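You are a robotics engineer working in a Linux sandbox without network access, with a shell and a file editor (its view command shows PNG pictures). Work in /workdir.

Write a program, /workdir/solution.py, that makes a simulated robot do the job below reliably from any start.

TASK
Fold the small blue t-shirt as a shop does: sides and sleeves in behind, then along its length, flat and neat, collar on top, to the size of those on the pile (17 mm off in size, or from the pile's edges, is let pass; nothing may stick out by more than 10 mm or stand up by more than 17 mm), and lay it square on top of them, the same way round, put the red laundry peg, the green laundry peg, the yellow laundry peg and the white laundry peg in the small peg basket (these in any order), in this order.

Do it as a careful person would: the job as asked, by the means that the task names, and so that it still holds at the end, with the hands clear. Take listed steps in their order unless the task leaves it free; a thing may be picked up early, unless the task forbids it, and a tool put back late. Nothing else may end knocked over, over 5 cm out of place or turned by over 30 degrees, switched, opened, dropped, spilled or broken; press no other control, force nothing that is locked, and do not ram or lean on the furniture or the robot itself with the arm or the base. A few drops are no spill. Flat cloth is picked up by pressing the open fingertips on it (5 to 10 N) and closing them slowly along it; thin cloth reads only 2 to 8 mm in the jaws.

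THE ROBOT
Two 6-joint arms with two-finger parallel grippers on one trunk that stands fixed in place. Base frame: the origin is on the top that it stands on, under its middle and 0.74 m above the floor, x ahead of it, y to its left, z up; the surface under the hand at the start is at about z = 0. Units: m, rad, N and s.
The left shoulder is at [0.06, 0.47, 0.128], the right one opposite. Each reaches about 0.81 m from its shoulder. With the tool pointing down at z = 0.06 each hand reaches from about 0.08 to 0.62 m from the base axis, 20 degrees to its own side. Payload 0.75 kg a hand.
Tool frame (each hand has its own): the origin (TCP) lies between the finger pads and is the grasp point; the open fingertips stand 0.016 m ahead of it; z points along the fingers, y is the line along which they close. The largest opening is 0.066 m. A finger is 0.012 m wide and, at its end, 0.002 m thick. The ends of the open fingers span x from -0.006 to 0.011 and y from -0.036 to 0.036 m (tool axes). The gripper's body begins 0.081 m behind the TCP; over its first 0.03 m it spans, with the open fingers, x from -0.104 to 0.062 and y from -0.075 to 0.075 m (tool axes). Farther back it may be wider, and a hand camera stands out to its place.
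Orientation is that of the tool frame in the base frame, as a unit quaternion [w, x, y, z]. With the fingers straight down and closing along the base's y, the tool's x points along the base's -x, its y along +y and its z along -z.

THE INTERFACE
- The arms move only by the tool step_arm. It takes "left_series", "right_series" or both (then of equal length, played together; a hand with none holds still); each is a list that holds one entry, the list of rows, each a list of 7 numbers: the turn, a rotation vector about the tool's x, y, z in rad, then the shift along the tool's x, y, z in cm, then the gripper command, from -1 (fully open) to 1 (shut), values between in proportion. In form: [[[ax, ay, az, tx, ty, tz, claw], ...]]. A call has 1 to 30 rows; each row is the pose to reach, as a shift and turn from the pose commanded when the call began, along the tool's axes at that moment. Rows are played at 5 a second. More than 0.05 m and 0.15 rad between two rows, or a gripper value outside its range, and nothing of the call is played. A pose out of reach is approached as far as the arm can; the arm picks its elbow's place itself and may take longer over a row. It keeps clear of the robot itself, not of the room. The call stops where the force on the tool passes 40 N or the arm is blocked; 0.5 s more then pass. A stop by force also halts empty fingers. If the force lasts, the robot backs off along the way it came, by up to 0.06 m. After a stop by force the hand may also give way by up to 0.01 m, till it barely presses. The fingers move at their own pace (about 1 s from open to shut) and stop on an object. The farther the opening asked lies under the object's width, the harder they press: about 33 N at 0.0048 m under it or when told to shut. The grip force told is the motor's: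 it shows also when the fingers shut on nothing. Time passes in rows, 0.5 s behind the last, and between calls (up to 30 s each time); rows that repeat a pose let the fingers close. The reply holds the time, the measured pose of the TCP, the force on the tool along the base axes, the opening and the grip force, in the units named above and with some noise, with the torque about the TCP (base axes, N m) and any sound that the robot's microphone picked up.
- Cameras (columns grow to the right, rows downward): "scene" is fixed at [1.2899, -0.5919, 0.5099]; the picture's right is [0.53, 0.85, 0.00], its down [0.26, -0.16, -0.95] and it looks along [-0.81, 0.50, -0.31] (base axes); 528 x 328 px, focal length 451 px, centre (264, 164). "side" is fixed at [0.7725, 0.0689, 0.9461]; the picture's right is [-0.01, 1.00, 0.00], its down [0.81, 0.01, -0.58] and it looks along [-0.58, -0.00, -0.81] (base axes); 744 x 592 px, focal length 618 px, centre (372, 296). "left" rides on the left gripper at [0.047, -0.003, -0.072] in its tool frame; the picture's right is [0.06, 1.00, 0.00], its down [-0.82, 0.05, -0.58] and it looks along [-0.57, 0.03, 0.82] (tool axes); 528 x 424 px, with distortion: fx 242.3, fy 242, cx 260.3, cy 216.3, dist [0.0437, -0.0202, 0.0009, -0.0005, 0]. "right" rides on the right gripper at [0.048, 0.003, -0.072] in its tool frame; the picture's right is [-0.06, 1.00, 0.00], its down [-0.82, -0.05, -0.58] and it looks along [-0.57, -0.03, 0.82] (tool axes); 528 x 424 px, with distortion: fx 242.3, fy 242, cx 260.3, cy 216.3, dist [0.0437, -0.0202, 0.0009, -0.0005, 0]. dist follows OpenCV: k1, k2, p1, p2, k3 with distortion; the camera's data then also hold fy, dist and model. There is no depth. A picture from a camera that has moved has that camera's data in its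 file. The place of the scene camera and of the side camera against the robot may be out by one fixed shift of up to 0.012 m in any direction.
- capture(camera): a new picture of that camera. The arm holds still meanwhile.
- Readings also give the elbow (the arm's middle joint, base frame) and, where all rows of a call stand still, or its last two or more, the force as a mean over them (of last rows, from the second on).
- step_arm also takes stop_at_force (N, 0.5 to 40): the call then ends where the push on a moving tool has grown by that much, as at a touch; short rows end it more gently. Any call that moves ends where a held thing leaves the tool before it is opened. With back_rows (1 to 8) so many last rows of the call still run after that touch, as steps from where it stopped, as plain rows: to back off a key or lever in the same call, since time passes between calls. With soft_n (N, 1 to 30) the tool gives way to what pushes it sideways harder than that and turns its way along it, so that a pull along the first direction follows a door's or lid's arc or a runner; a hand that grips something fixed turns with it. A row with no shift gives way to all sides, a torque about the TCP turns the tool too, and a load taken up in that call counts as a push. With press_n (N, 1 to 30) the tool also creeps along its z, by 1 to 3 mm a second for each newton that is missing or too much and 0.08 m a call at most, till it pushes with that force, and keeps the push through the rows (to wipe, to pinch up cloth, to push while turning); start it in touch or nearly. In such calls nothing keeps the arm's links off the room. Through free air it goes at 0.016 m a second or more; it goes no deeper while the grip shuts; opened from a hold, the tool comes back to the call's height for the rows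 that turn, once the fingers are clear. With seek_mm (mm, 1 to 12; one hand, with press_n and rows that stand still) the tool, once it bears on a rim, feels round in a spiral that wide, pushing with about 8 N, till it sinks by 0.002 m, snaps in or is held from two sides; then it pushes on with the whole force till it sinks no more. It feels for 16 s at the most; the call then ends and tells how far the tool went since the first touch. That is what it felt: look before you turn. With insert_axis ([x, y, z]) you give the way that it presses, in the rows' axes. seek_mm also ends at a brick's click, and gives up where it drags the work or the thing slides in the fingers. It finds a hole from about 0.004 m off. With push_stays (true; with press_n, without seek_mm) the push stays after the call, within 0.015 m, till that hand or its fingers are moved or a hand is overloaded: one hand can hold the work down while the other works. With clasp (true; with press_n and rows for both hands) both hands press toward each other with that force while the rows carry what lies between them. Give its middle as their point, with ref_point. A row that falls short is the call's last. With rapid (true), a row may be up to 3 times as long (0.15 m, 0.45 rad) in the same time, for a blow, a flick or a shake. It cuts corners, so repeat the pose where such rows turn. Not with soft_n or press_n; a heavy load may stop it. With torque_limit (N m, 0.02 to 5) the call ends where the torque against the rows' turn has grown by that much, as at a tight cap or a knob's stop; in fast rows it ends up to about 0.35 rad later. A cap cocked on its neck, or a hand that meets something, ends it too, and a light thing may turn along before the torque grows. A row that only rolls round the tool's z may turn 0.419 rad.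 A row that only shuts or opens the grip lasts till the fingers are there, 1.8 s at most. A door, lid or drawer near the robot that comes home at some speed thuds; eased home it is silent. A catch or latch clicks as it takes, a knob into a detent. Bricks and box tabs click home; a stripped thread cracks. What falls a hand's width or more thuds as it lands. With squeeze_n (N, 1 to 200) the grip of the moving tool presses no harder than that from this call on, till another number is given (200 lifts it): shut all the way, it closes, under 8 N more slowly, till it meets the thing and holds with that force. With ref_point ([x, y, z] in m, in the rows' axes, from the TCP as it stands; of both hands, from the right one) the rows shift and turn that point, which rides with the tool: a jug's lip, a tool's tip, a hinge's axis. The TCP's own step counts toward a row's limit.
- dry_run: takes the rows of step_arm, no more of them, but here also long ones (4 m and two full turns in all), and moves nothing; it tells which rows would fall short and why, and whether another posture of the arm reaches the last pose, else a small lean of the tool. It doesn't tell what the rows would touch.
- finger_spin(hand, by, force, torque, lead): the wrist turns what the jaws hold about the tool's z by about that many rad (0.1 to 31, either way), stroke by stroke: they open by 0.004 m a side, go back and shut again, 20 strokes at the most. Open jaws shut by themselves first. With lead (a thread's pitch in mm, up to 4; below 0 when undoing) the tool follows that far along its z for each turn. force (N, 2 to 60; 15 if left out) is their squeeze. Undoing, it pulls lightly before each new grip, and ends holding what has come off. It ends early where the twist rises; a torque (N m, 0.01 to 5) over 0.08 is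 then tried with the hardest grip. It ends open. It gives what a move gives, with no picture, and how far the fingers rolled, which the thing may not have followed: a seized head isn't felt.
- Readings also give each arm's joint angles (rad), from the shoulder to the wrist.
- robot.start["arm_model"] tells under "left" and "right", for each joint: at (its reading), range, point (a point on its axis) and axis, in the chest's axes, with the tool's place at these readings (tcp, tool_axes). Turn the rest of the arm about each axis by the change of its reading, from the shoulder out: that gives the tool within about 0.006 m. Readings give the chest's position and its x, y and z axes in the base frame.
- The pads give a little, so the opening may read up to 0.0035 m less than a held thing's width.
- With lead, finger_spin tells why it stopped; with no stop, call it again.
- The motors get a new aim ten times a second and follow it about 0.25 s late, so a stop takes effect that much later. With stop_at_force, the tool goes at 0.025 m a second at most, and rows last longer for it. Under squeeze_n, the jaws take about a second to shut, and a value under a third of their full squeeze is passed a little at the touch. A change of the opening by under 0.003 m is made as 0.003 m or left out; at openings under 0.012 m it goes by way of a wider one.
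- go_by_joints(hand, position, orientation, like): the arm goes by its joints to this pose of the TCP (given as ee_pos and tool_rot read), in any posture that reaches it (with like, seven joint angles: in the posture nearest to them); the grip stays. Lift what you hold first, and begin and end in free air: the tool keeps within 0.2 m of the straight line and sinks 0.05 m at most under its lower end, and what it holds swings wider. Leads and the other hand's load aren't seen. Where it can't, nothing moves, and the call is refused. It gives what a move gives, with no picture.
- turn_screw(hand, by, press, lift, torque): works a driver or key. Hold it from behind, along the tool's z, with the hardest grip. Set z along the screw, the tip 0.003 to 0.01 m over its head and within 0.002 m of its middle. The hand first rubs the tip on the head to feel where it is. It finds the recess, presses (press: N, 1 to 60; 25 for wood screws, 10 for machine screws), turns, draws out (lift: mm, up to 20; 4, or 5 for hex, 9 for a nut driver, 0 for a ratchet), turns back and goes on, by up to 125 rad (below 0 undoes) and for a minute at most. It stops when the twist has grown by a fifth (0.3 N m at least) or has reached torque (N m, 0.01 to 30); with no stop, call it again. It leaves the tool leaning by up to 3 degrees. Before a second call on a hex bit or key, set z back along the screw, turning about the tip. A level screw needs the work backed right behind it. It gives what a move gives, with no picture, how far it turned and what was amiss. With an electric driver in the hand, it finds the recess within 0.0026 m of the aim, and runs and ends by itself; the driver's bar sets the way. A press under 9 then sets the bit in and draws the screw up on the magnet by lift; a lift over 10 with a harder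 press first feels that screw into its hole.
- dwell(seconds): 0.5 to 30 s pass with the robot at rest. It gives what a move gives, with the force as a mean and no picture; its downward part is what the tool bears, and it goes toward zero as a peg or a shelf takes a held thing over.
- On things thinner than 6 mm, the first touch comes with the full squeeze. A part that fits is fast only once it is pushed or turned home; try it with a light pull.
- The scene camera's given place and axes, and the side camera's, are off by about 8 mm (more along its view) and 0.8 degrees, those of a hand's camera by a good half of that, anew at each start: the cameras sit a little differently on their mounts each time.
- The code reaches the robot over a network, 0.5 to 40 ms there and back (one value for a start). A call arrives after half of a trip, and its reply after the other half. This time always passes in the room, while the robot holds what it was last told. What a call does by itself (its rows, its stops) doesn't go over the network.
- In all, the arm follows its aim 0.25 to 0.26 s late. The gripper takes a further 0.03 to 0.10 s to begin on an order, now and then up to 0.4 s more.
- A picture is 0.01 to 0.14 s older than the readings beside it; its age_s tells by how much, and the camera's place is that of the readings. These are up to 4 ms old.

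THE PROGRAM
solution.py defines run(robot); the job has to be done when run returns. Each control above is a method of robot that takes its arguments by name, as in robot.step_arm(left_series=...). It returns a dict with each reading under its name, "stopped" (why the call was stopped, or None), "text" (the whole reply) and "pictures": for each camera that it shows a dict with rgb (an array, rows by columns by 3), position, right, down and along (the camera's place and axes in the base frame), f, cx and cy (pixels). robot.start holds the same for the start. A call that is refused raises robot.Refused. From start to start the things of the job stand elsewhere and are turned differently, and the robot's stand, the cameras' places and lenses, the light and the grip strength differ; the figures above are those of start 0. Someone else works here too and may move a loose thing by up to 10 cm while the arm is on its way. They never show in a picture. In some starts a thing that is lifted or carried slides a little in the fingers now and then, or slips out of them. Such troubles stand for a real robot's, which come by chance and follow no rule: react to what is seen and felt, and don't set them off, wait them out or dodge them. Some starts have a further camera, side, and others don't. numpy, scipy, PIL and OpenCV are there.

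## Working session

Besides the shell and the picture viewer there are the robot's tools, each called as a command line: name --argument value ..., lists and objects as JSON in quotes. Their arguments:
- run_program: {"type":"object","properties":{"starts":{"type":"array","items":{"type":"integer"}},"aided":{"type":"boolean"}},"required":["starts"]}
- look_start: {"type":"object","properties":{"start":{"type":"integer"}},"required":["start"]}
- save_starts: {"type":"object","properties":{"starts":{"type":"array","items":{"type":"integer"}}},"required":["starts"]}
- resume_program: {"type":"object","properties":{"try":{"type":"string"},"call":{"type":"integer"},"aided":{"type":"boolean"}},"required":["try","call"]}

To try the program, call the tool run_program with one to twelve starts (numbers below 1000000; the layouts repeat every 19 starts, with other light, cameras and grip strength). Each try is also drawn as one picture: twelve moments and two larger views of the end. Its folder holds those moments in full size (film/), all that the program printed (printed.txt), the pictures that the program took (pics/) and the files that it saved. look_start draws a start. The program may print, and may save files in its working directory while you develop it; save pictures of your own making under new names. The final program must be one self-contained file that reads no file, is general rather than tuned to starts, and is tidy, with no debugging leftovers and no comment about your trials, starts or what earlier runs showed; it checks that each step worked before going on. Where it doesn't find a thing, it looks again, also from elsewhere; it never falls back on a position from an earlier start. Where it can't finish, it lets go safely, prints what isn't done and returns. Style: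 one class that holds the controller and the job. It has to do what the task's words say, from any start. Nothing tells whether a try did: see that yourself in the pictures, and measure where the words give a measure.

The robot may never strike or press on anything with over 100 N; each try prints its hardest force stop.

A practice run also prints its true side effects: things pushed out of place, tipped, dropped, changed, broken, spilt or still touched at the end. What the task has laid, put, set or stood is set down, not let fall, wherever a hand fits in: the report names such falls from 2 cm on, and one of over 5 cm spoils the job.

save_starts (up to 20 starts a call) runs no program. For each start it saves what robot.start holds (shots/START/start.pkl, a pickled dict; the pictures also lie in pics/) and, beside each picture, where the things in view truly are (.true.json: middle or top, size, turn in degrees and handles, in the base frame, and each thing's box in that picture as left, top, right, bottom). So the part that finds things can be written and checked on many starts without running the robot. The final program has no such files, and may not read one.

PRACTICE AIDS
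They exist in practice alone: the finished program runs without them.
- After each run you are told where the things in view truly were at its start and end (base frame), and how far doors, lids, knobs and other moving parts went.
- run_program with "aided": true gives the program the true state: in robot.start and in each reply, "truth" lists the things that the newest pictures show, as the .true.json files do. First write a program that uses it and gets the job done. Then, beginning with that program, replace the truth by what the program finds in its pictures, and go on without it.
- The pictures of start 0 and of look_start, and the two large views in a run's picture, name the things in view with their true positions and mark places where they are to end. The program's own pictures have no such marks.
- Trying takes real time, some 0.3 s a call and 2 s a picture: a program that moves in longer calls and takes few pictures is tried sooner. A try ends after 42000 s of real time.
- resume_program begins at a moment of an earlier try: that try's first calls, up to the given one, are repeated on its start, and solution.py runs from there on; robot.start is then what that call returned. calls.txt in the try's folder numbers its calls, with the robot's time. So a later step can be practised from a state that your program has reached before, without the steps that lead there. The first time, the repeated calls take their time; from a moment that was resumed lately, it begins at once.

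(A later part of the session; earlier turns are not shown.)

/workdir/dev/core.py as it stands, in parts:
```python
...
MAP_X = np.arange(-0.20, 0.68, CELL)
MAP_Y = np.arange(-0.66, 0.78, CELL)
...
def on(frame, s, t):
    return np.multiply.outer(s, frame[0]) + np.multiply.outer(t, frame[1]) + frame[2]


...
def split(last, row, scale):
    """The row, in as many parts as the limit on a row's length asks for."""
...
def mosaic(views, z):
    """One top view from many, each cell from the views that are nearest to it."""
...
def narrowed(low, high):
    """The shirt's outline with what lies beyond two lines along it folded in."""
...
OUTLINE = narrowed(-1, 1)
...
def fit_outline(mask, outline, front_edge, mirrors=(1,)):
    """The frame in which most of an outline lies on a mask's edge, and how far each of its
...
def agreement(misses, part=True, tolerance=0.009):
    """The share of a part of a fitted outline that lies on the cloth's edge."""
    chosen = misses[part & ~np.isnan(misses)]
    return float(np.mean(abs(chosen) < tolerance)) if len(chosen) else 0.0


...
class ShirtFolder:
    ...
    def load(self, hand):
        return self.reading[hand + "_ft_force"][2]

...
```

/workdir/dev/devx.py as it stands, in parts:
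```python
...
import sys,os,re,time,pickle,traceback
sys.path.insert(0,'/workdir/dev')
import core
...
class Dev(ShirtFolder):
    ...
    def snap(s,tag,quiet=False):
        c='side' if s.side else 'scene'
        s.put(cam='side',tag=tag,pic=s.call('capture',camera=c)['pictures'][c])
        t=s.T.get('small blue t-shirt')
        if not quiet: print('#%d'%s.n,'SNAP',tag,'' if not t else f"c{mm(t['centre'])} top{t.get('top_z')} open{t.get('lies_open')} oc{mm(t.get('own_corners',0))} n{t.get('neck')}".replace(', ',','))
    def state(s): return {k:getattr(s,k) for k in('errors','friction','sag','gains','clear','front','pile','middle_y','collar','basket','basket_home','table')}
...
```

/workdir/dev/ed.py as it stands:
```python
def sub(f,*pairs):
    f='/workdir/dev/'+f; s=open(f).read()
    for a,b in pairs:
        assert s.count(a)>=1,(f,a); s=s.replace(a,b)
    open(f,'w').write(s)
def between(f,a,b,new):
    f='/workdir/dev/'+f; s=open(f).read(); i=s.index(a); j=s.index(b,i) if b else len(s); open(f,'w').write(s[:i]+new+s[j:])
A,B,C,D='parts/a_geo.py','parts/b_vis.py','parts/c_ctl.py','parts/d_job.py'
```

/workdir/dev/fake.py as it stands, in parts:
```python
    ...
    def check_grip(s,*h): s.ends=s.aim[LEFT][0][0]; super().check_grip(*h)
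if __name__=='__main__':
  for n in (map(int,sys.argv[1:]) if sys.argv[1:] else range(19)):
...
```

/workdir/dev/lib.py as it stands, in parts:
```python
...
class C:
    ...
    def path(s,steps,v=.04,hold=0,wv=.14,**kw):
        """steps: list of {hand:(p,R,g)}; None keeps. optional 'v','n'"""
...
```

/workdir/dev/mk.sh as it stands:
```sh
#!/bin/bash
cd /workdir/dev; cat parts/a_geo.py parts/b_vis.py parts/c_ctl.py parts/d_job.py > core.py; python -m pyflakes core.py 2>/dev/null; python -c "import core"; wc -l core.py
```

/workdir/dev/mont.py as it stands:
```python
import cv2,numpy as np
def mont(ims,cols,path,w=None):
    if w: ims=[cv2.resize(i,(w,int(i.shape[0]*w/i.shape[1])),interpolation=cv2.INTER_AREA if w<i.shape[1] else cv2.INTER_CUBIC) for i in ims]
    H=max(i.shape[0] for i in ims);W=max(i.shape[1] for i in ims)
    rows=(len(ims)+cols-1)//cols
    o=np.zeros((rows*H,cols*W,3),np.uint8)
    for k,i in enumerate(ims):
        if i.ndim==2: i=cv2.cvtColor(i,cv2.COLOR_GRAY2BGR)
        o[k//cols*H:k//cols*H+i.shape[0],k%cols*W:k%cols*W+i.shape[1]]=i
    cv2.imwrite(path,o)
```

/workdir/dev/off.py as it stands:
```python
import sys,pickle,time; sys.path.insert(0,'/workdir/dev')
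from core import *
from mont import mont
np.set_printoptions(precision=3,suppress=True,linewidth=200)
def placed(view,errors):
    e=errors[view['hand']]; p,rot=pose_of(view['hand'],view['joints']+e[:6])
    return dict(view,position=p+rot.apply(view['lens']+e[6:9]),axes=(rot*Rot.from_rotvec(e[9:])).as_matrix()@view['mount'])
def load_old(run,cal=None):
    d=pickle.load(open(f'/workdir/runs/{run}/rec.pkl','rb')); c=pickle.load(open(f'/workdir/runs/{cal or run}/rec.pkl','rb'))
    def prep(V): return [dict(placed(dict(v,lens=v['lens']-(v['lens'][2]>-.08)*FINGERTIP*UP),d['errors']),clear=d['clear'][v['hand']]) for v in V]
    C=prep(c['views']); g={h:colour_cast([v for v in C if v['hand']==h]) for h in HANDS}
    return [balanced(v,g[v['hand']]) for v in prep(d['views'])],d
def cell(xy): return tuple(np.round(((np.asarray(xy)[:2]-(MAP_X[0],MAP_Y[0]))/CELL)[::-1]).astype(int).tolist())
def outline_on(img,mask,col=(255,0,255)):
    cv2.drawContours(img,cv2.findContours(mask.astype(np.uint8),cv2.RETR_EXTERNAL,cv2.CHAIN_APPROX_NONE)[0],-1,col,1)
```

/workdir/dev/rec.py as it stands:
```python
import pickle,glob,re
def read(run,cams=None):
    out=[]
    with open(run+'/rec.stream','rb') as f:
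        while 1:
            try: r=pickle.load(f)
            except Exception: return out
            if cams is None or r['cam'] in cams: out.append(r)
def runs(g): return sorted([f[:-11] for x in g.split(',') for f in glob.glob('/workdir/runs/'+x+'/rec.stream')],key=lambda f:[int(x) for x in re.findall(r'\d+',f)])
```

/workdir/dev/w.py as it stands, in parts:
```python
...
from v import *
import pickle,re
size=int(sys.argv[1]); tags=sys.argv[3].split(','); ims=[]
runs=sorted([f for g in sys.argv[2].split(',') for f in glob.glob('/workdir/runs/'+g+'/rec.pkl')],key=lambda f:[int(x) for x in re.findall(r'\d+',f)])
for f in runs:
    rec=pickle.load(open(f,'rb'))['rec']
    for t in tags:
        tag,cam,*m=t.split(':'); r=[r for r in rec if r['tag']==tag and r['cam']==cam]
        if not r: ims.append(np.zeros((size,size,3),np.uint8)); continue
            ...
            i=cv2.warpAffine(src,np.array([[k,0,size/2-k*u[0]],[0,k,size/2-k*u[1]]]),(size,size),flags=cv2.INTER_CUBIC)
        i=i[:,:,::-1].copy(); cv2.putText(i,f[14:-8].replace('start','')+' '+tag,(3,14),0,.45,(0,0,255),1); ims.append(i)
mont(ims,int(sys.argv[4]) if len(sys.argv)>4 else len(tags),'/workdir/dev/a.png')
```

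```bash
cd /workdir; python - <<'EOF'
import sys; sys.path.insert(0,'dev')
from ed import *
sub('w.py',("import pickle,re\n","import pickle,re,rec as REC\n"),
("""runs=sorted([f for g in sys.argv[2].split(',') for f in glob.glob('/workdir/runs/'+g+'/rec.pkl')],key=lambda f:[int(x) for x in re.findall(r'\\d+',f)])""","runs=REC.runs(sys.argv[2])"),
("rec=pickle.load(open(f,'rb'))['rec']","rec=REC.read(f,('side','img'))"),
("    for t in tags:\n        tag,cam,*m=t.split(':'); r=","    for t in tags:\n        tag,*m=t.split(':'); cam='side'; r="),
("f[14:-8].replace('start','')","f[14:].replace('start','')"))
EOF
bash dev/mk.sh; python -c "
import sys; sys.path.insert(0,'dev'); import devx"
```

```text
1313 core.py
```

run_program --starts '[38,39,40,41,42,43,44,45,46,47,48,49]' --aided true

```text
start 38: the program ran to its end; ended at 458 s after 283 calls; force stops 0; side effects: none; picture: runs/022_start38/film.png
truly, at the start (base frame, m): small blue t-shirt middle [0.311, 0.153, 0.033], its own corners (two of the hem, then the upper outer ends) [[0.331, 0.09, 0.002], [0.338, 0.123, 0.001], [0.267, 0.213, 0.001], [0.365, 0.09, 0.001]], the middle of its top edge [0.294, 0.099, 0.03], 21% lying open; red laundry peg middle [0.371, -0.389, 0.008], turned 164.0 degrees; small peg basket top [0.159, -0.218, 0.006], turned -94.0 degrees; green laundry peg middle [0.336, -0.3, 0.008], turned -18.0 degrees; yellow laundry peg middle [0.319, -0.204, 0.008], turned -151.0 degrees; white laundry peg middle [0.436, -0.054, 0.008], turned 111.0 degrees; small peg basket middle [0.159, -0.218, 0.027], turned 86.0 degrees
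truly, at the end (base frame, m): small blue t-shirt middle [0.311, 0.0, 0.003], its own corners (two of the hem, then the upper outer ends) [[0.077, 0.145, 0.013], [0.093, -0.167, 0.008], [0.431, -0.234, 0.006], [0.436, 0.193, 0.002]], the middle of its top edge [0.517, 0.01, 0.003], 96% lying open; red laundry peg middle [0.371, -0.389, 0.008], turned 164.0 degrees; small peg basket top [-0.085, -0.199, 0.006], turned -100.0 degrees; green laundry peg middle [0.242, -0.474, 0.008], turned -90.0 degrees; yellow laundry peg middle [0.277, -0.473, 0.008], turned 87.0 degrees; white laundry peg middle [0.313, -0.477, 0.008], turned -88.0 degrees; small peg basket middle [-0.085, -0.199, 0.027], turned 80.0 degrees
make_room !hang_out:the fingers are empty let_go lay_out hang_out lay_out hang_out lay_out hang_out lay_out hang_out lay_out lay_out lay_out lay_out !spread_shirt:the shirt does not come flat let_go let_go t=457.8 real=3914

start 39: the program ran to its end; ended at 344 s after 205 calls; force stops 0; side effects: none; picture: runs/022_start39/film.png
truly, at the start (base frame, m): small blue t-shirt middle [0.305, 0.146, 0.033], its own corners (two of the hem, then the upper outer ends) [[0.278, 0.086, 0.002], [0.305, 0.105, 0.001], [0.313, 0.22, 0.001], [0.302, 0.063, 0.001]], the middle of its top edge [0.257, 0.117, 0.03], 20% lying open; red laundry peg middle [0.445, -0.387, 0.008], turned -99.0 degrees; small peg basket top [0.25, -0.341, 0.006], turned -93.0 degrees; green laundry peg middle [0.278, -0.211, 0.008], turned -173.0 degrees; yellow laundry peg middle [0.457, -0.208, 0.008], turned 3.0 degrees; white laundry peg middle [0.322, -0.077, 0.008], turned -86.0 degrees; folded yellow t-shirt middle [0.317, 0.43, 0.031], turned 91.0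 degrees; small peg basket middle [0.25, -0.341, 0.027], turned 87.0 degrees; folded cream t-shirt middle [0.307, 0.426, 0.01], turned 89.0 degrees
truly, at the end (base frame, m): small blue t-shirt middle [0.234, 0.004, 0.004], its own corners (two of the hem, then the upper outer ends) [[0.365, -0.224, 0.004], [0.164, -0.218, 0.007], [0.258, 0.12, 0.007], [0.441, 0.124, 0.003]], the middle of its top edge [0.199, 0.194, 0.002], 77% lying open; red laundry peg middle [0.233, -0.475, 0.008], turned 89.0 degrees; small peg basket top [-0.089, -0.198, 0.006], turned -104.0 degrees; green laundry peg middle [0.27, -0.476, 0.008], turned 89.0 degrees; yellow laundry peg middle [0.307, -0.475, 0.008], turned -91.0 degrees; white laundry peg middle [0.342, -0.474, 0.008], turned 90.0 degrees
make_room hang_out lay_out hang_out lay_out lay_out lay_out lay_out !fold_second_side:the first side is not folded flat let_go let_go t=343.8 real=2656

start 40: the program ran to its end; ended at 742 s after 462 calls; force stops 0; side effects: none; picture: runs/022_start40/film.png
truly, at the start (base frame, m): small blue t-shirt middle [0.247, 0.202, 0.033], its own corners (two of the hem, then the upper outer ends) [[0.261, 0.137, 0.002], [0.271, 0.169, 0.001], [0.209, 0.266, 0.001], [0.294, 0.133, 0.001]], the middle of its top edge [0.225, 0.15, 0.03], 21% lying open; red laundry peg middle [0.335, -0.279, 0.008], turned -86.0 degrees; small peg basket top [0.127, -0.208, 0.006], turned -119.0 degrees; green laundry peg middle [0.438, -0.296, 0.008], turned 90.0 degrees; yellow laundry peg middle [0.416, -0.207, 0.008], turned 164.0 degrees; white laundry peg middle [0.352, -0.095, 0.008], turned 177.0 degrees; folded yellow t-shirt middle [0.307, 0.543, 0.031], turned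 60.0 degrees; folded cream t-shirt middle [0.298, 0.54, 0.01], turned 57.0 degrees; small peg basket middle [0.127, -0.208, 0.027], turned 61.0 degrees
truly, at the end (base frame, m): small blue t-shirt middle [0.251, -0.022, 0.003], its own corners (two of the hem, then the upper outer ends) [[0.371, 0.222, 0.013], [0.073, 0.175, 0.008], [0.067, -0.165, 0.017], [0.511, -0.107, 0.006]], the middle of its top edge [0.269, -0.216, 0.002], 97% lying open; red laundry peg middle [0.289, -0.474, 0.008], turned 91.0 degrees; small peg basket top [-0.066, -0.22, 0.006], turned -107.0 degrees; green laundry peg middle [0.253, -0.47, 0.008], turned -89.0 degrees; yellow laundry peg middle [0.322, -0.47, 0.008], turned 91.0 degrees; white laundry peg middle [0.357, -0.466, 0.008], turned 88.0 degrees; small peg basket middle [-0.066, -0.22, 0.027], turned 73.0 degrees; folded cream t-shirt middle [0.298, 0.54, 0.01], turned 57.0 degrees; folded yellow t-shirt middle [0.307, 0.543, 0.031], turned 60.0 degrees
make_room hang_out !pinch:the fingers are empty let_go lay_out hang_out hang_out !pinch:the fingers are empty let_go lay_out hang_out lay_out lay_out lay_out lay_out !pinch:the fingers are empty let_go lay_out lay_out lay_out lay_out lay_out lay_out lay_out lay_out lay_out lay_out lay_out !pinch:the fingers are empty let_go let_go t=742.2 real=6485

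start 41: the program ran to its end; ended at 577 s after 349 calls; force stops 0; side effects: none; picture: runs/022_start41/film.png
truly, at the start (base frame, m): small blue t-shirt middle [0.346, 0.126, 0.033], its own corners (two of the hem, then the upper outer ends) [[0.372, 0.065, 0.002], [0.376, 0.098, 0.001], [0.297, 0.182, 0.001], [0.405, 0.067, 0.001]], the middle of its top edge [0.335, 0.071, 0.03], 21% lying open; red laundry peg middle [0.318, -0.419, 0.008], turned 63.0 degrees; small peg basket top [0.205, -0.214, 0.006], turned -111.0 degrees; green laundry peg middle [0.4, -0.315, 0.008], turned 82.0 degrees; yellow laundry peg middle [0.394, -0.218, 0.008], turned 173.0 degrees; white laundry peg middle [0.403, -0.15, 0.008], turned -53.0 degrees; small peg basket middle [0.205, -0.214, 0.027], turned 69.0 degrees
truly, at the end (base frame, m): small blue t-shirt middle [0.305, -0.05, 0.004], its own corners (two of the hem, then the upper outer ends) [[0.077, -0.196, 0.004], [0.088, 0.097, 0.007], [0.439, 0.097, 0.014], [0.449, -0.204, 0.002]], the middle of its top edge [0.498, -0.052, 0.002], 92% lying open; red laundry peg middle [0.318, -0.419, 0.008], turned 63.0 degrees; small peg basket top [-0.079, -0.22, 0.006], turned -107.0 degrees; green laundry peg middle [0.24, -0.481, 0.008], turned -91.0 degrees; yellow laundry peg middle [0.343, -0.483, 0.008], turned 89.0 degrees; white laundry peg middle [0.381, -0.48, 0.008], turned 90.0 degrees; small peg basket middle [-0.079, -0.22, 0.027], turned 73.0 degrees
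make_room !hang_out:the fingers are empty let_go lay_out hang_out lay_out !pinch:the fingers are empty let_go lay_out lay_out lay_out lay_out lay_out lay_out lay_out lay_out lay_out lay_out lay_out lay_out !spread_shirt:the shirt does not come flat let_go let_go t=576.5 real=4950

start 42: the program ran to its end; ended at 85 s after 83 calls; force stops 0; side effects: none; picture: runs/022_start42/film.png
truly, at the start (base frame, m): small blue t-shirt middle [0.237, 0.077, 0.033], its own corners (two of the hem, then the upper outer ends) [[0.242, 0.011, 0.002], [0.257, 0.041, 0.001], [0.209, 0.146, 0.001], [0.274, 0.003, 0.001]], the middle of its top edge [0.208, 0.028, 0.03], 21% lying open; red laundry peg middle [0.413, -0.316, 0.008], turned -35.0 degrees; small peg basket top [0.163, -0.274, 0.006], turned -90.0 degrees; green laundry peg middle [0.445, -0.25, 0.008], turned -179.0 degrees; yellow laundry peg middle [0.312, -0.277, 0.008], turned 157.0 degrees; white laundry peg middle [0.407, -0.107, 0.008], turned 53.0 degrees; folded yellow t-shirt middle [0.365, 0.508, 0.031], turned 101.0 degrees; folded cream t-shirt middle [0.354, 0.496, 0.01], turned 98.0 degrees; small peg basket middle [0.163, -0.274, 0.027], turned 90.0 degrees
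truly, at the end (base frame, m): small blue t-shirt middle [0.237, 0.077, 0.033], its own corners (two of the hem, then the upper outer ends) [[0.242, 0.011, 0.002], [0.257, 0.041, 0.001], [0.209, 0.146, 0.001], [0.274, 0.003, 0.001]], the middle of its top edge [0.208, 0.028, 0.03], 21% lying open; red laundry peg middle [0.413, -0.316, 0.008], turned -35.0 degrees; small peg basket top [0.163, -0.274, 0.006], turned -90.0 degrees; green laundry peg middle [0.445, -0.25, 0.008], turned -179.0 degrees; yellow laundry peg middle [0.312, -0.277, 0.008], turned 157.0 degrees; white laundry peg middle [0.407, -0.107, 0.008], turned 53.0 degrees; folded yellow t-shirt middle [0.365, 0.508, 0.031], turned 101.0 degrees; folded cream t-shirt middle [0.354, 0.496, 0.01], turned 98.0 degrees; small peg basket middle [0.163, -0.274, 0.027], turned 90.0 degrees
!locate_pile:the pile is not in full view let_go !locate_pile:the pile is not in full view let_go !locate_pile:the pile is not in full view let_go !locate_pile:the pile is not in full view let_go t=85.2 real=212

start 43: the program ran to its end; ended at 241 s after 167 calls; force stops 0; side effects: none; picture: runs/022_start43/film.png
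truly, at the start (base frame, m): small blue t-shirt middle [0.328, 0.038, 0.033], its own corners (two of the hem, then the upper outer ends) [[0.343, -0.027, 0.002], [0.353, 0.005, 0.001], [0.29, 0.102, 0.001], [0.376, -0.031, 0.001]], the middle of its top edge [0.307, -0.015, 0.03], 21% lying open; red laundry peg middle [0.331, -0.476, 0.008], turned -37.0 degrees; small peg basket top [0.107, -0.212, 0.006], turned -65.0 degrees; green laundry peg middle [0.42, -0.399, 0.008], turned 154.0 degrees; yellow laundry peg middle [0.277, -0.331, 0.008], turned -86.0 degrees; white laundry peg middle [0.416, -0.293, 0.008], turned 114.0 degrees; folded yellow t-shirt middle [0.303, 0.367, 0.031], turned 90.0 degrees; folded cream t-shirt middle [0.293, 0.364, 0.01], turned 87.0 degrees; small peg basket middle [0.107, -0.212, 0.027], turned 115.0 degrees
truly, at the end (base frame, m): small blue t-shirt middle [0.271, -0.119, 0.012], its own corners (two of the hem, then the upper outer ends) [[0.267, 0.064, 0.002], [0.318, -0.002, 0.016], [0.372, -0.343, 0.026], [0.197, 0.002, 0.003]], the middle of its top edge [0.317, -0.208, 0.002], 37% lying open; red laundry peg middle [0.331, -0.476, 0.008], turned -37.0 degrees; small peg basket top [-0.079, -0.199, 0.006], turned -70.0 degrees; green laundry peg middle [0.411, -0.368, 0.008], turned 154.0 degrees; yellow laundry peg middle [0.243, -0.473, 0.008], turned 91.0 degrees; white laundry peg middle [0.395, -0.47, 0.008], turned -92.0 degrees; folded cream t-shirt middle [0.293, 0.364, 0.01], turned 87.0 degrees; folded yellow t-shirt middle [0.303, 0.367, 0.031], turned 90.0 degrees; small peg basket middle [-0.079, -0.199, 0.027], turned 110.0 degrees
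make_room !hang_out:the fingers are empty let_go !pinch:the fingers are empty let_go !pinch:the fingers are empty let_go lay_out hang_out !pinch:the fingers are empty let_go let_go t=240.6 real=1765

start 44: the program ran to its end; ended at 303 s after 187 calls; force stops 0; side effects: none; picture: runs/022_start44/film.png
truly, at the start (base frame, m): small blue t-shirt middle [0.294, 0.206, 0.033], its own corners (two of the hem, then the upper outer ends) [[0.309, 0.141, 0.002], [0.319, 0.173, 0.001], [0.256, 0.27, 0.001], [0.342, 0.137, 0.001]], the middle of its top edge [0.273, 0.153, 0.031], 21% lying open; red laundry peg middle [0.392, -0.358, 0.008], turned 178.0 degrees; small peg basket top [0.207, -0.194, 0.006], turned -74.0 degrees; green laundry peg middle [0.435, -0.269, 0.008], turned -174.0 degrees; yellow laundry peg middle [0.433, -0.178, 0.008], turned -12.0 degrees; white laundry peg middle [0.424, 0.032, 0.008], turned -179.0 degrees; small peg basket middle [0.207, -0.194, 0.027], turned 106.0 degrees
truly, at the end (base frame, m): small blue t-shirt middle [0.26, 0.018, 0.005], its own corners (two of the hem, then the upper outer ends) [[0.388, -0.187, 0.002], [0.168, -0.209, 0.004], [0.259, 0.119, 0.008], [0.465, 0.135, 0.001]], the middle of its top edge [0.212, 0.207, 0.002], 80% lying open; red laundry peg middle [0.24, -0.474, 0.008], turned 91.0 degrees; small peg basket top [-0.074, -0.218, 0.006], turned -70.0 degrees; green laundry peg middle [0.275, -0.474, 0.008], turned 89.0 degrees; yellow laundry peg middle [0.306, -0.475, 0.008], turned -93.0 degrees; white laundry peg middle [0.348, -0.477, 0.008], turned -92.0 degrees
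make_room hang_out lay_out hang_out lay_out lay_out lay_out !fold_second_side:the first side is not folded flat let_go let_go t=303.2 real=2134

start 45: the program ran to its end; ended at 304 s after 201 calls; force stops 0; side effects: none; picture: runs/022_start45/film.png
truly, at the start (base frame, m): small blue t-shirt middle [0.302, 0.192, 0.033], its own corners (two of the hem, then the upper outer ends) [[0.31, 0.127, 0.002], [0.323, 0.157, 0.001], [0.27, 0.26, 0.001], [0.342, 0.12, 0.001]], the middle of its top edge [0.275, 0.142, 0.031], 20% lying open; red laundry peg middle [0.283, -0.188, 0.008], turned -127.0 degrees; small peg basket top [0.135, -0.188, 0.006], turned -95.0 degrees; green laundry peg middle [0.424, -0.253, 0.008], turned 171.0 degrees; yellow laundry peg middle [0.457, -0.17, 0.008], turned 161.0 degrees; white laundry peg middle [0.418, 0.057, 0.008], turned -70.0 degrees; small peg basket middle [0.135, -0.188, 0.027], turned 85.0 degrees; folded yellow t-shirt middle [0.337, 0.403, 0.031], turned 89.0 degrees; folded cream t-shirt middle [0.327, 0.401, 0.01], turned 86.0 degrees
truly, at the end (base frame, m): small blue t-shirt middle [0.288, -0.127, 0.011], its own corners (two of the hem, then the upper outer ends) [[0.27, -0.099, 0.059], [0.408, -0.298, 0.009], [0.331, -0.064, 0.02], [0.104, 0.02, 0.001]], the middle of its top edge [0.337, -0.011, 0.002], 48% lying open; small peg basket top [-0.079, -0.197, 0.006], turned -100.0 degrees; green laundry peg middle [0.243, -0.471, 0.008], turned 90.0 degrees; yellow laundry peg middle [0.313, -0.475, 0.008], turned 88.0 degrees; white laundry peg middle [0.346, -0.475, 0.008], turned 87.0 degrees; small peg basket middle [-0.079, -0.197, 0.027], turned 80.0 degrees
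make_room hang_out lay_out hang_out hang_out !pinch:the fingers are empty let_go !pinch:the move ended early (out of reach) let_go !pinch:the move ended early (out of reach) let_go !pinch:the move ended early (out of reach) let_go let_go t=304.1 real=1988

start 46: the program ran to its end; ended at 447 s after 271 calls; force stops 0; side effects: none; picture: runs/022_start46/film.png
truly, at the start (base frame, m): small blue t-shirt middle [0.199, 0.111, 0.033], its own corners (two of the hem, then the upper outer ends) [[0.196, 0.044, 0.002], [0.214, 0.072, 0.001], [0.181, 0.183, 0.001], [0.226, 0.032, 0.001]], the middle of its top edge [0.164, 0.066, 0.03], 21% lying open; red laundry peg middle [0.253, -0.361, 0.008], turned 163.0 degrees; small peg basket top [0.082, -0.247, 0.006], turned -100.0 degrees; green laundry peg middle [0.292, -0.22, 0.008], turned 157.0 degrees; yellow laundry peg middle [0.419, -0.056, 0.008], turned -94.0 degrees; white laundry peg middle [0.298, -0.025, 0.008], turned -98.0 degrees; small peg basket middle [0.082, -0.247, 0.027], turned 80.0 degrees; folded yellow t-shirt middle [0.299, 0.395, 0.031], turned 87.0 degrees; folded cream t-shirt middle [0.289, 0.395, 0.01], turned 84.0 degrees
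truly, at the end (base frame, m): small blue t-shirt middle [0.293, -0.051, 0.004], its own corners (two of the hem, then the upper outer ends) [[0.076, -0.191, 0.009], [0.082, 0.107, 0.003], [0.426, 0.11, 0.019], [0.432, -0.204, 0.002]], the middle of its top edge [0.481, -0.057, -0.004], 90% lying open; red laundry peg middle [0.237, -0.476, 0.008], turned 88.0 degrees; small peg basket top [-0.088, -0.201, 0.006], turned -106.0 degrees; green laundry peg middle [0.27, -0.474, 0.008], turned 91.0 degrees; yellow laundry peg middle [0.304, -0.475, 0.008], turned 89.0 degrees; white laundry peg middle [0.337, -0.477, 0.008], turned 91.0 degrees; small peg basket middle [-0.088, -0.201, 0.027], turned 74.0 degrees; folded cream t-shirt middle [0.289, 0.395, 0.01], turned 84.0 degrees; folded yellow t-shirt middle [0.299, 0.395, 0.031], turned 87.0 degrees
make_room hang_out lay_out hang_out lay_out hang_out lay_out lay_out lay_out lay_out lay_out lay_out lay_out !spread_shirt:the shirt does not come flat let_go let_go t=446.7 real=3716

start 47: the program ran to its end; ended at 437 s after 273 calls; force stops 0; side effects: none; picture: runs/022_start47/film.png
truly, at the start (base frame, m): small blue t-shirt middle [0.337, 0.1, 0.033], its own corners (two of the hem, then the upper outer ends) [[0.356, 0.036, 0.002], [0.364, 0.068, 0.001], [0.295, 0.161, 0.001], [0.389, 0.034, 0.001]], the middle of its top edge [0.319, 0.046, 0.031], 21% lying open; red laundry peg middle [0.473, -0.392, 0.008], turned 24.0 degrees; small peg basket top [0.215, -0.223, 0.006], turned -52.0 degrees; green laundry peg middle [0.413, -0.3, 0.008], turned 178.0 degrees; yellow laundry peg middle [0.394, -0.145, 0.008], turned -72.0 degrees; white laundry peg middle [0.47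, -0.069, 0.008], turned 77.0 degrees; small peg basket middle [0.215, -0.223, 0.027], turned 128.0 degrees
truly, at the end (base frame, m): small blue t-shirt middle [0.178, -0.03, 0.011], its own corners (two of the hem, then the upper outer ends) [[0.324, 0.09, 0.002], [0.097, 0.202, 0.007], [0.328, -0.019, 0.002], [0.208, -0.108, 0.002]], the middle of its top edge [0.1, -0.124, 0.002], 46% lying open; red laundry peg middle [0.473, -0.392, 0.008], turned 24.0 degrees; green laundry peg middle [0.239, -0.472, 0.008], turned 87.0 degrees; yellow laundry peg middle [0.273, -0.47, 0.008], turned 89.0 degrees; white laundry peg middle [0.308, -0.47, 0.008], turned -92.0 degrees; small peg basket middle [-0.08, -0.218, 0.027], turned 134.0 degrees
make_room hang_out lay_out lay_out lay_out lay_out lay_out lay_out hang_out lay_out lay_out hang_out lay_out !spread_shirt:the shirt does not come flat let_go let_go t=436.9 real=3806

start 48: the program ran to its end; ended at 381 s after 239 calls; force stops 0; side effects: none; picture: runs/022_start48/film.png
truly, at the start (base frame, m): small blue t-shirt middle [0.313, 0.108, 0.033], its own corners (two of the hem, then the upper outer ends) [[0.311, 0.042, 0.002], [0.328, 0.07, 0.001], [0.292, 0.18, 0.001], [0.342, 0.03, 0.001]], the middle of its top edge [0.279, 0.062, 0.03], 20% lying open; red laundry peg middle [0.351, -0.359, 0.008], turned 96.0 degrees; small peg basket top [0.2, -0.183, 0.006], turned -80.0 degrees; green laundry peg middle [0.423, -0.276, 0.008], turned 152.0 degrees; yellow laundry peg middle [0.414, -0.206, 0.008], turned -173.0 degrees; white laundry peg middle [0.441, -0.11, 0.008], turned -152.0 degrees; small peg basket middle [0.2, -0.183, 0.027], turned 100.0 degrees
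truly, at the end (base frame, m): small blue t-shirt middle [0.187, -0.011, 0.014], its own corners (two of the hem, then the upper outer ends) [[0.092, -0.042, 0.009], [0.098, 0.035, 0.009], [0.163, -0.05, 0.013], [0.183, 0.019, 0.004]], the middle of its top edge [0.082, -0.006, 0.007], 26% lying open; red laundry peg middle [0.234, -0.473, 0.008], turned -91.0 degrees; small peg basket top [-0.077, -0.221, 0.006], turned -70.0 degrees; green laundry peg middle [0.27, -0.476, 0.008], turned 89.0 degrees; yellow laundry peg middle [0.306, -0.476, 0.008], turned 89.0 degrees; white laundry peg middle [0.346, -0.473, 0.008], turned 89.0 degrees
!pick_peg:the white peg is not in the fingers let_go make_room hang_out lay_out lay_out lay_out lay_out fold_seco turn_stri !fold_length:the move ended early (out of reach) let_go !see_strip:the sides are not folded in neatly let_go let_go let_go t=381.0 real=3225

start 49: the program ran to its end; ended at 638 s after 383 calls; force stops 0; side effects: none; picture: runs/022_start49/film.png
truly, at the start (base frame, m): small blue t-shirt middle [0.278, 0.207, 0.033], its own corners (two of the hem, then the upper outer ends) [[0.253, 0.145, 0.002], [0.279, 0.166, 0.001], [0.284, 0.281, 0.001], [0.278, 0.123, 0.001]], the middle of its top edge [0.231, 0.176, 0.03], 21% lying open; red laundry peg middle [0.431, -0.376, 0.008], turned -166.0 degrees; small peg basket top [0.16, -0.257, 0.006], turned -103.0 degrees; green laundry peg middle [0.375, -0.272, 0.008], turned -67.0 degrees; yellow laundry peg middle [0.439, -0.156, 0.008], turned -151.0 degrees; white laundry peg middle [0.319, -0.145, 0.008], turned -82.0 degrees; folded yellow t-shirt middle [0.306, 0.459, 0.031], turned 108.0 degrees; folded cream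 t-shirt middle [0.297, 0.448, 0.01], turned 105.0 degrees; small peg basket middle [0.16, -0.257, 0.027], turned 77.0 degrees
truly, at the end (base frame, m): small blue t-shirt middle [0.318, 0.458, 0.057], its own corners (two of the hem, then the upper outer ends) [[0.271, 0.38, 0.052], [0.26, 0.468, 0.05], [0.294, 0.407, 0.073], [0.341, 0.414, 0.05]], the middle of its top edge [0.23, 0.434, 0.045], 25% lying open; red laundry peg middle [0.115, -0.261, 0.014], turned -91.0 degrees; small peg basket top [0.155, -0.26, 0.006], turned -107.0 degrees; green laundry peg middle [0.141, -0.26, 0.014], turned 89.0 degrees; yellow laundry peg middle [0.165, -0.263, 0.014], turned -91.0 degrees; white laundry peg middle [0.191, -0.265, 0.014], turned -91.0 degrees; small peg basket middle [0.155, -0.26, 0.027], turned 73.0 degrees; folded yellow t-shirt middle [0.306, 0.459, 0.031], turned 108.0 degrees; folded cream t-shirt middle [0.297, 0.448, 0.01], turned 105.0 degrees
make_room hang_out lay_out lay_out lay_out lay_out hang_out lay_out hang_out lay_out lay_out lay_out fold_seco !pinch:the fingers are empty let_go turn_stri fold_leng lift_onto stow_pegs t=638.0 real=5321
```

```bash
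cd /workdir
cat > dev/m.py <<'EOF'
# m.py size runs [cols] [first:last] [o]: own top views (mosaic) with mask / fitted outline at each see_shirt
import sys; sys.path.insert(0,'/workdir/dev')
from off import *
import rec as REC
def sees(run):
    R=REC.read(run); st=[r for r in R if r['cam']=='state']; st=st[0]['state'] if st else None; V=[]; out=[]
    for r in R:
        if r['cam']=='view': V.append(r['pic'])
        if r['cam']=='mask': out.append(dict(tag=r['tag'],views=V[-r['views']:],mask=np.unpackbits(r['mask'])[:len(MAP_X)*len(MAP_Y)].reshape(len(MAP_X),-1)>0,truth=r['truth'],n=r['n']))
    return out,st
def crop(img,size,x=(0,.6),y=(-.36,.30)):
    a,b=cell((x[0],y[0])),cell((x[1],y[1])); i=img[a[1]:b[1],a[0]:b[0]]
    return cv2.resize(i,(size,size*i.shape[0]//i.shape[1]),interpolation=cv2.INTER_AREA if size<i.shape[1] else cv2.INTER_CUBIC)
def label(i,t): i=i[:,:,::-1].copy(); cv2.putText(i,t,(2,12),0,.42,(255,255,255),1); return i
if __name__=='__main__':
    size=int(sys.argv[1]); cols=int(sys.argv[3]); a,b=[int(x) if x else None for x in (sys.argv[4] if len(sys.argv)>4 else ':').split(':')]; ims=[]
    for run in REC.runs(sys.argv[2]):
        S,st=sees(run); row=[]
        for s in S[a:b]:
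            img=mosaic(s['views'],.004); t=run.split('start')[1]+' '+s['tag'][3:]
            if 'o' in sys.argv[5:]:
                outline_on(img,s['mask']); fr,mi=fit_outline(s['mask'],OUTLINE,st['front']); t+=' %.2f'%agreement(mi)
                for p,m in zip(on(fr,*OUTLINE.T),mi): cv2.circle(img,cell(p),2,(0,255,0) if abs(m)<.009 else (255,0,0),-1)
            row.append(label(crop(img,size),t))
        ims+=row+[np.zeros((1,1,3),np.uint8)]*(-len(row)%cols if 'c' not in sys.argv[5:] else 0)
    mont(ims,cols,'/workdir/dev/a.png')
EOF
python dev/m.py 150 '022_start*' 12 0:12
```

```text
(no output)
```

View /workdir/dev/a.png

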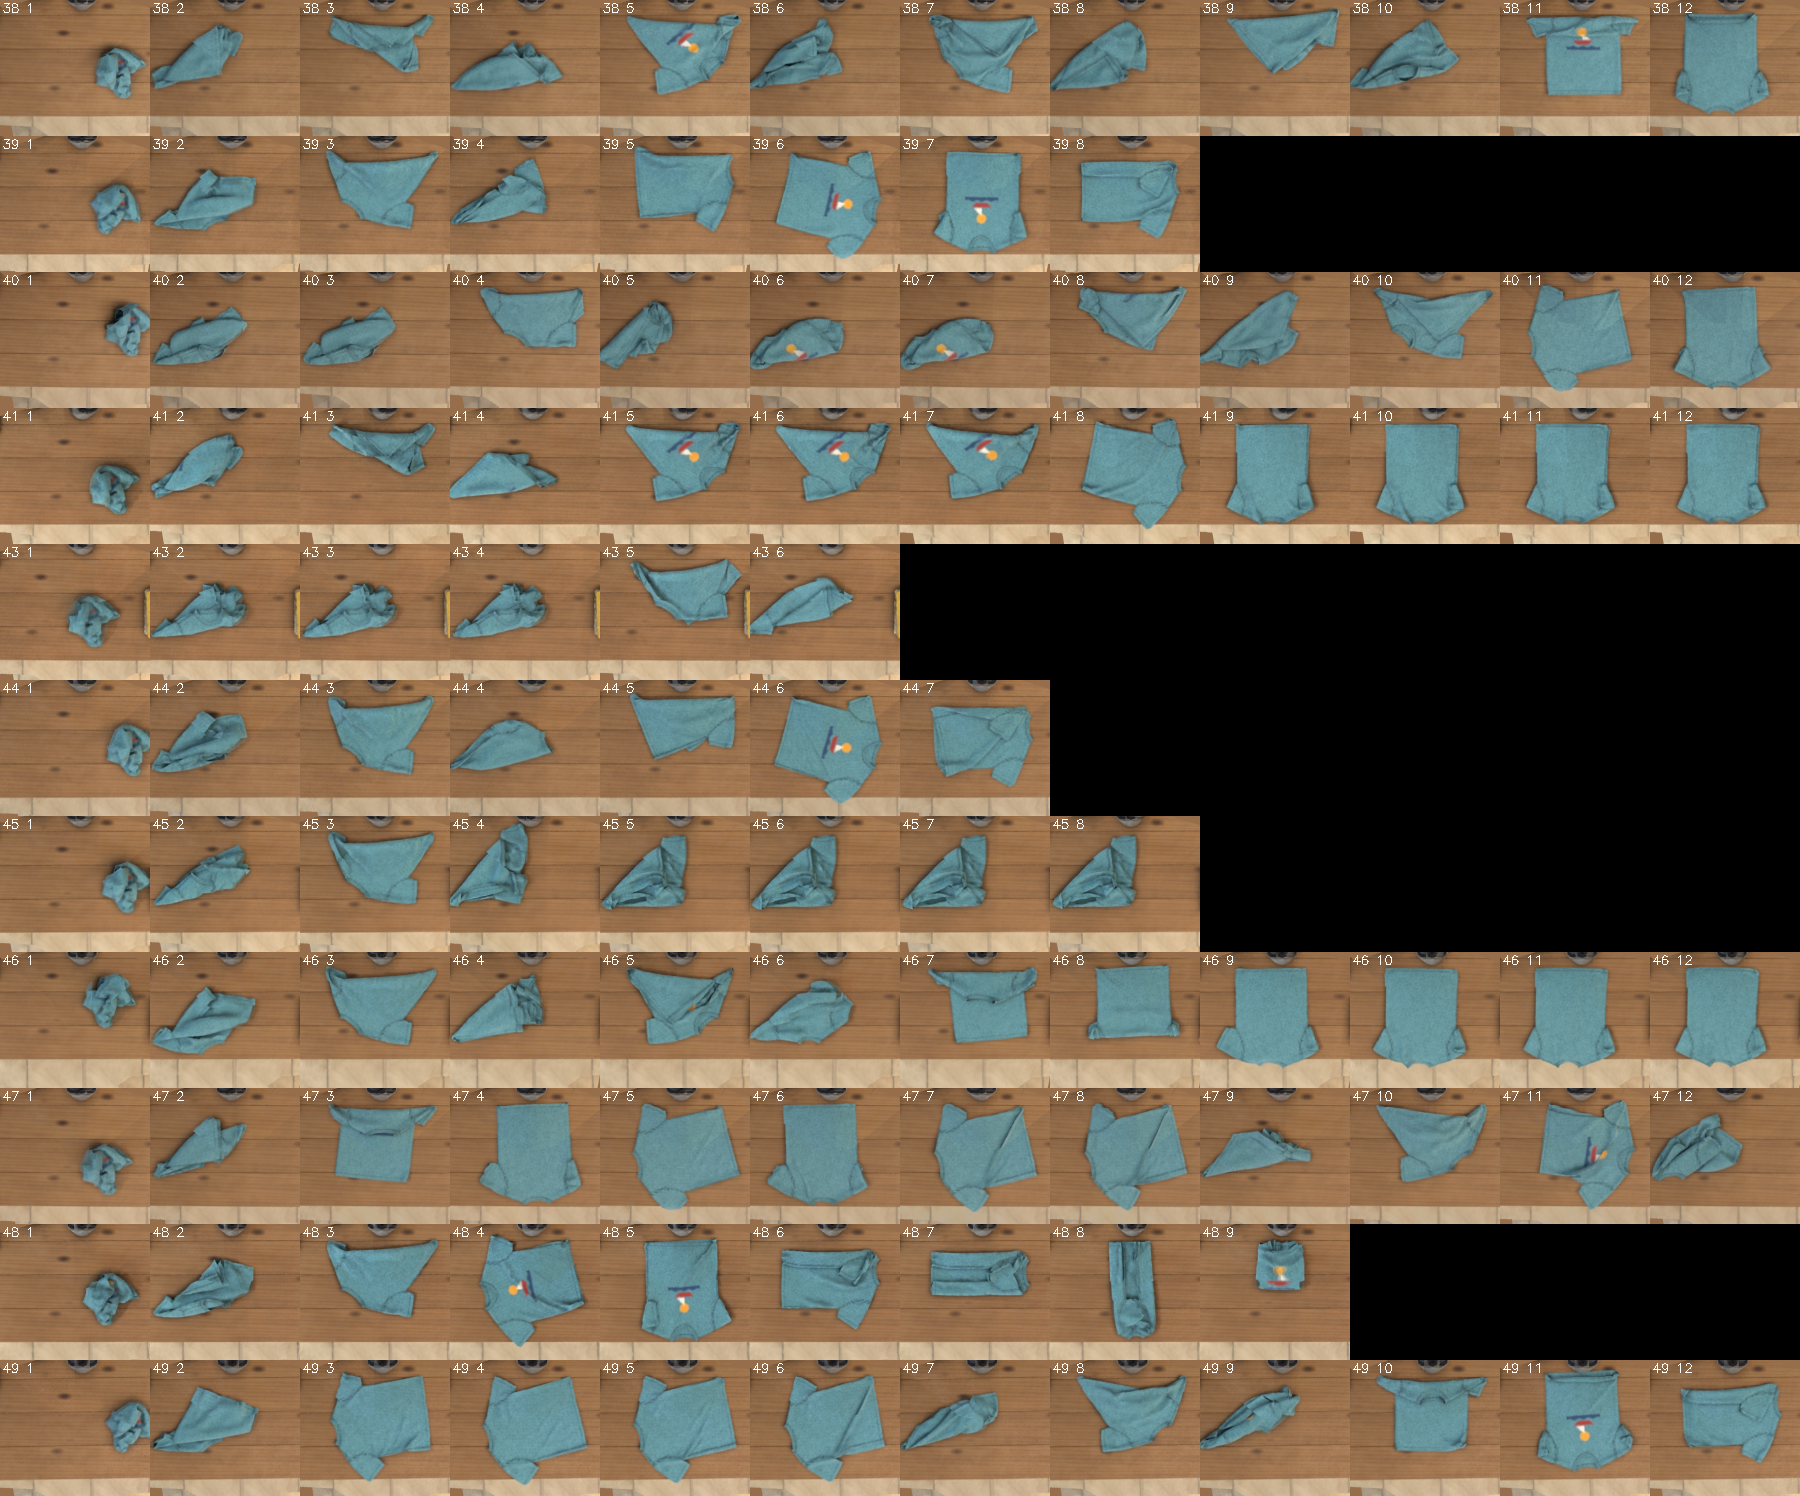

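```bash
cd /workdir; cat > dev/t.py <<'EOF'
from m import *
sel={38:[3,5,7,9],39:[3,5],40:[4,8,10],41:[3,5],43:[5],44:[3,5,7],45:[3],46:[3,5],47:[10,11],49:[8]}
ims=[];keep=[]
for k,v in sel.items():
    S,st=sees(f'/workdir/runs/022_start{k}')
    for i in v:
        s=S[i-1]; img=mosaic(s['views'],.004); fr,mi=fit_outline(s['mask'],OUTLINE,st['front'])
        for p,m in zip(on(fr,*OUTLINE.T),mi): cv2.circle(img,cell(p),2,(0,255,0) if abs(m)<.009 else (255,0,0),-1)
        for j,c in enumerate(s['truth']['small blue t-shirt']['own_corners']): cv2.putText(img,'HHSS'[j],tuple(np.array(cell(c))+(-5,5)),0,.55,(255,255,0),2)
        ims.append(label(crop(img,250,(0.02,.54),(-.34,.30)),f'{k} {i} {agreement(mi):.2f}'))
mont(ims,7,'/workdir/dev/a.png')
EOF
cd dev; python t.py
```

```text
(no output)
```

View /workdir/dev/a.png

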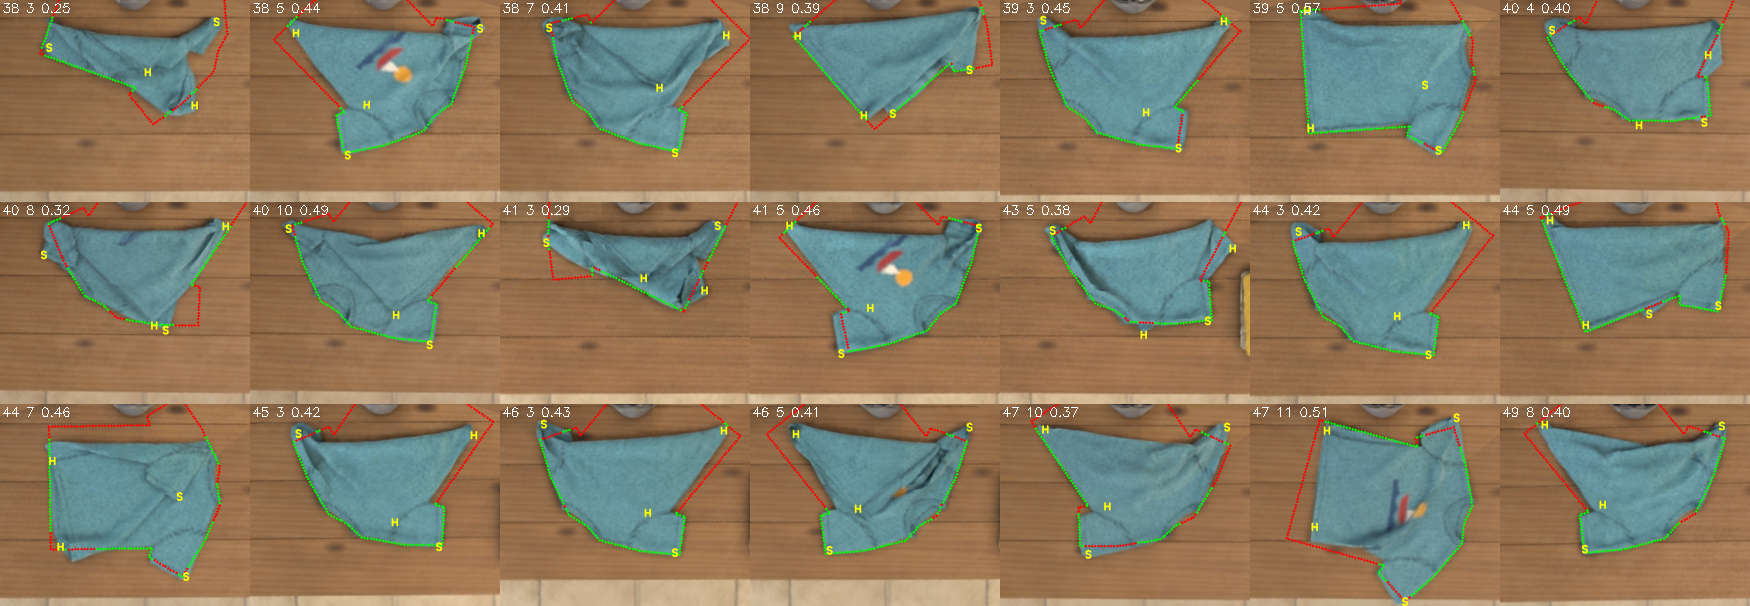

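```bash
cd /workdir; cat > dev/t.py <<'EOF'
from m import *
sel={39:[7,8],44:[6,7],48:[5,6,7,8,9],49:[11,12,13,14,15,16]}
ims=[];keep=[]
for k,v in sel.items():
    S,st=sees(f'/workdir/runs/022_start{k}')
    for i in v:
        if i>len(S): continue
        s=S[i-1]; img=mosaic(s['views'],.004)
        if k==39 and i==8 or i==7 and k==44:
            o=narrowed(-FOLD_LINE,1); fr,mi=fit_outline(s['mask'],o,st['front'],(1,-1)); print(agreement(mi))
            for p,m in zip(on(fr,*o.T),mi): cv2.circle(img,cell(p),1,(0,255,0) if abs(m)<.009 else (255,0,0),-1)
        ims.append(label(crop(img,340,(0.02,.54),(-.27,.27)),f'{k} {i}'))
mont(ims,5,'/workdir/dev/a.png')
EOF
cd dev; python t.py; grep -n "see_strip\|see_packet\|TEXT\|SNAP fold\|SNAP turn\|SNAP lift" ../runs/022_start4[89]/log.txt | cut -c20-260 | grep -v ">>"
```

```text
0.6779661016949152
0.6440677966101694
/log.txt:193:#195 SNAP fold_second_side1 c[219,3,8] top0.03 open0.53 oc[[249,-220,17],[167,-216,10],[258,104,22],[176,114,20]] n[0.217,0.192,0.002]
/log.txt:200:<< see_strip1 (frame[218,-222]@90.2 array(34720, 2))
/log.txt:213:<< see_strip2 (frame[77,-12]@4.0 array(33556, 2))
/log.txt:215:#213 SNAP turn_strip1 c[300,1,8] top0.032 open0.5 oc[[78,-45,19],[83,27,16],[403,-33,22],[405,51,20]] n[0.484,0.008,0.006]
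/log.txt:224:TEXT clock: 367.3 left_ee_pos: [0.1007, 0.0661, 0.0507] left_tool_rot: [0.381, 0.675, 0.628, 0.069] left_ft_force: [2.9, 9.8, 2.2] left_wrist_torque: [0.01, 0.28, -0.12] left_gripper_width: 0.0037 left_gripper_force: 6.8 left_jo
/log.txt:241:!! see_strip3: Spoilt the sides are not folded in neatly
/log.txt:285:    frame = self.see_strip()[0]
/log.txt:290:  File "/workdir/dev/core.py", line 1208, in see_strip
/log.txt:274:#272 SNAP fold_second_side1 c[212,3,7] top0.03 open0.52 oc[[269,-204,25],[159,-210,19],[263,118,12],[163,111,19]] n[0.194,0.195,0.002]
/log.txt:281:<< see_strip1 (frame[231,-215]@93.6 array(33674, 2))
/log.txt:300:<< see_strip2 (frame[232,-216]@93.1 array(32909, 2))
/log.txt:313:<< see_strip3 (frame[78,2]@0.0 array(32343, 2))
/log.txt:315:#303 SNAP turn_strip2 c[295,-5,7] top0.029 open0.48 oc[[85,-40,24],[86,44,19],[416,-54,8],[408,38,16]] n[0.479,-0.004,0.011]
/log.txt:325:#312 SNAP fold_length1 c[235,2,15] top0.041 open0.27 oc[[170,-55,9],[148,36,9],[200,-42,32],[249,-45,9]] n[0.13,0.008,0.002]
/log.txt:333:<< see_packet1 (frame[235,10]@7.5 [217,193])
/log.txt:342:#328 SNAP lift_onto_pile1 c[318,458,57] top0.088 open0.25 oc[[271,380,52],[260,468,50],[294,407,73],[341,414,50]] n[0.23,0.434,0.045]
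```

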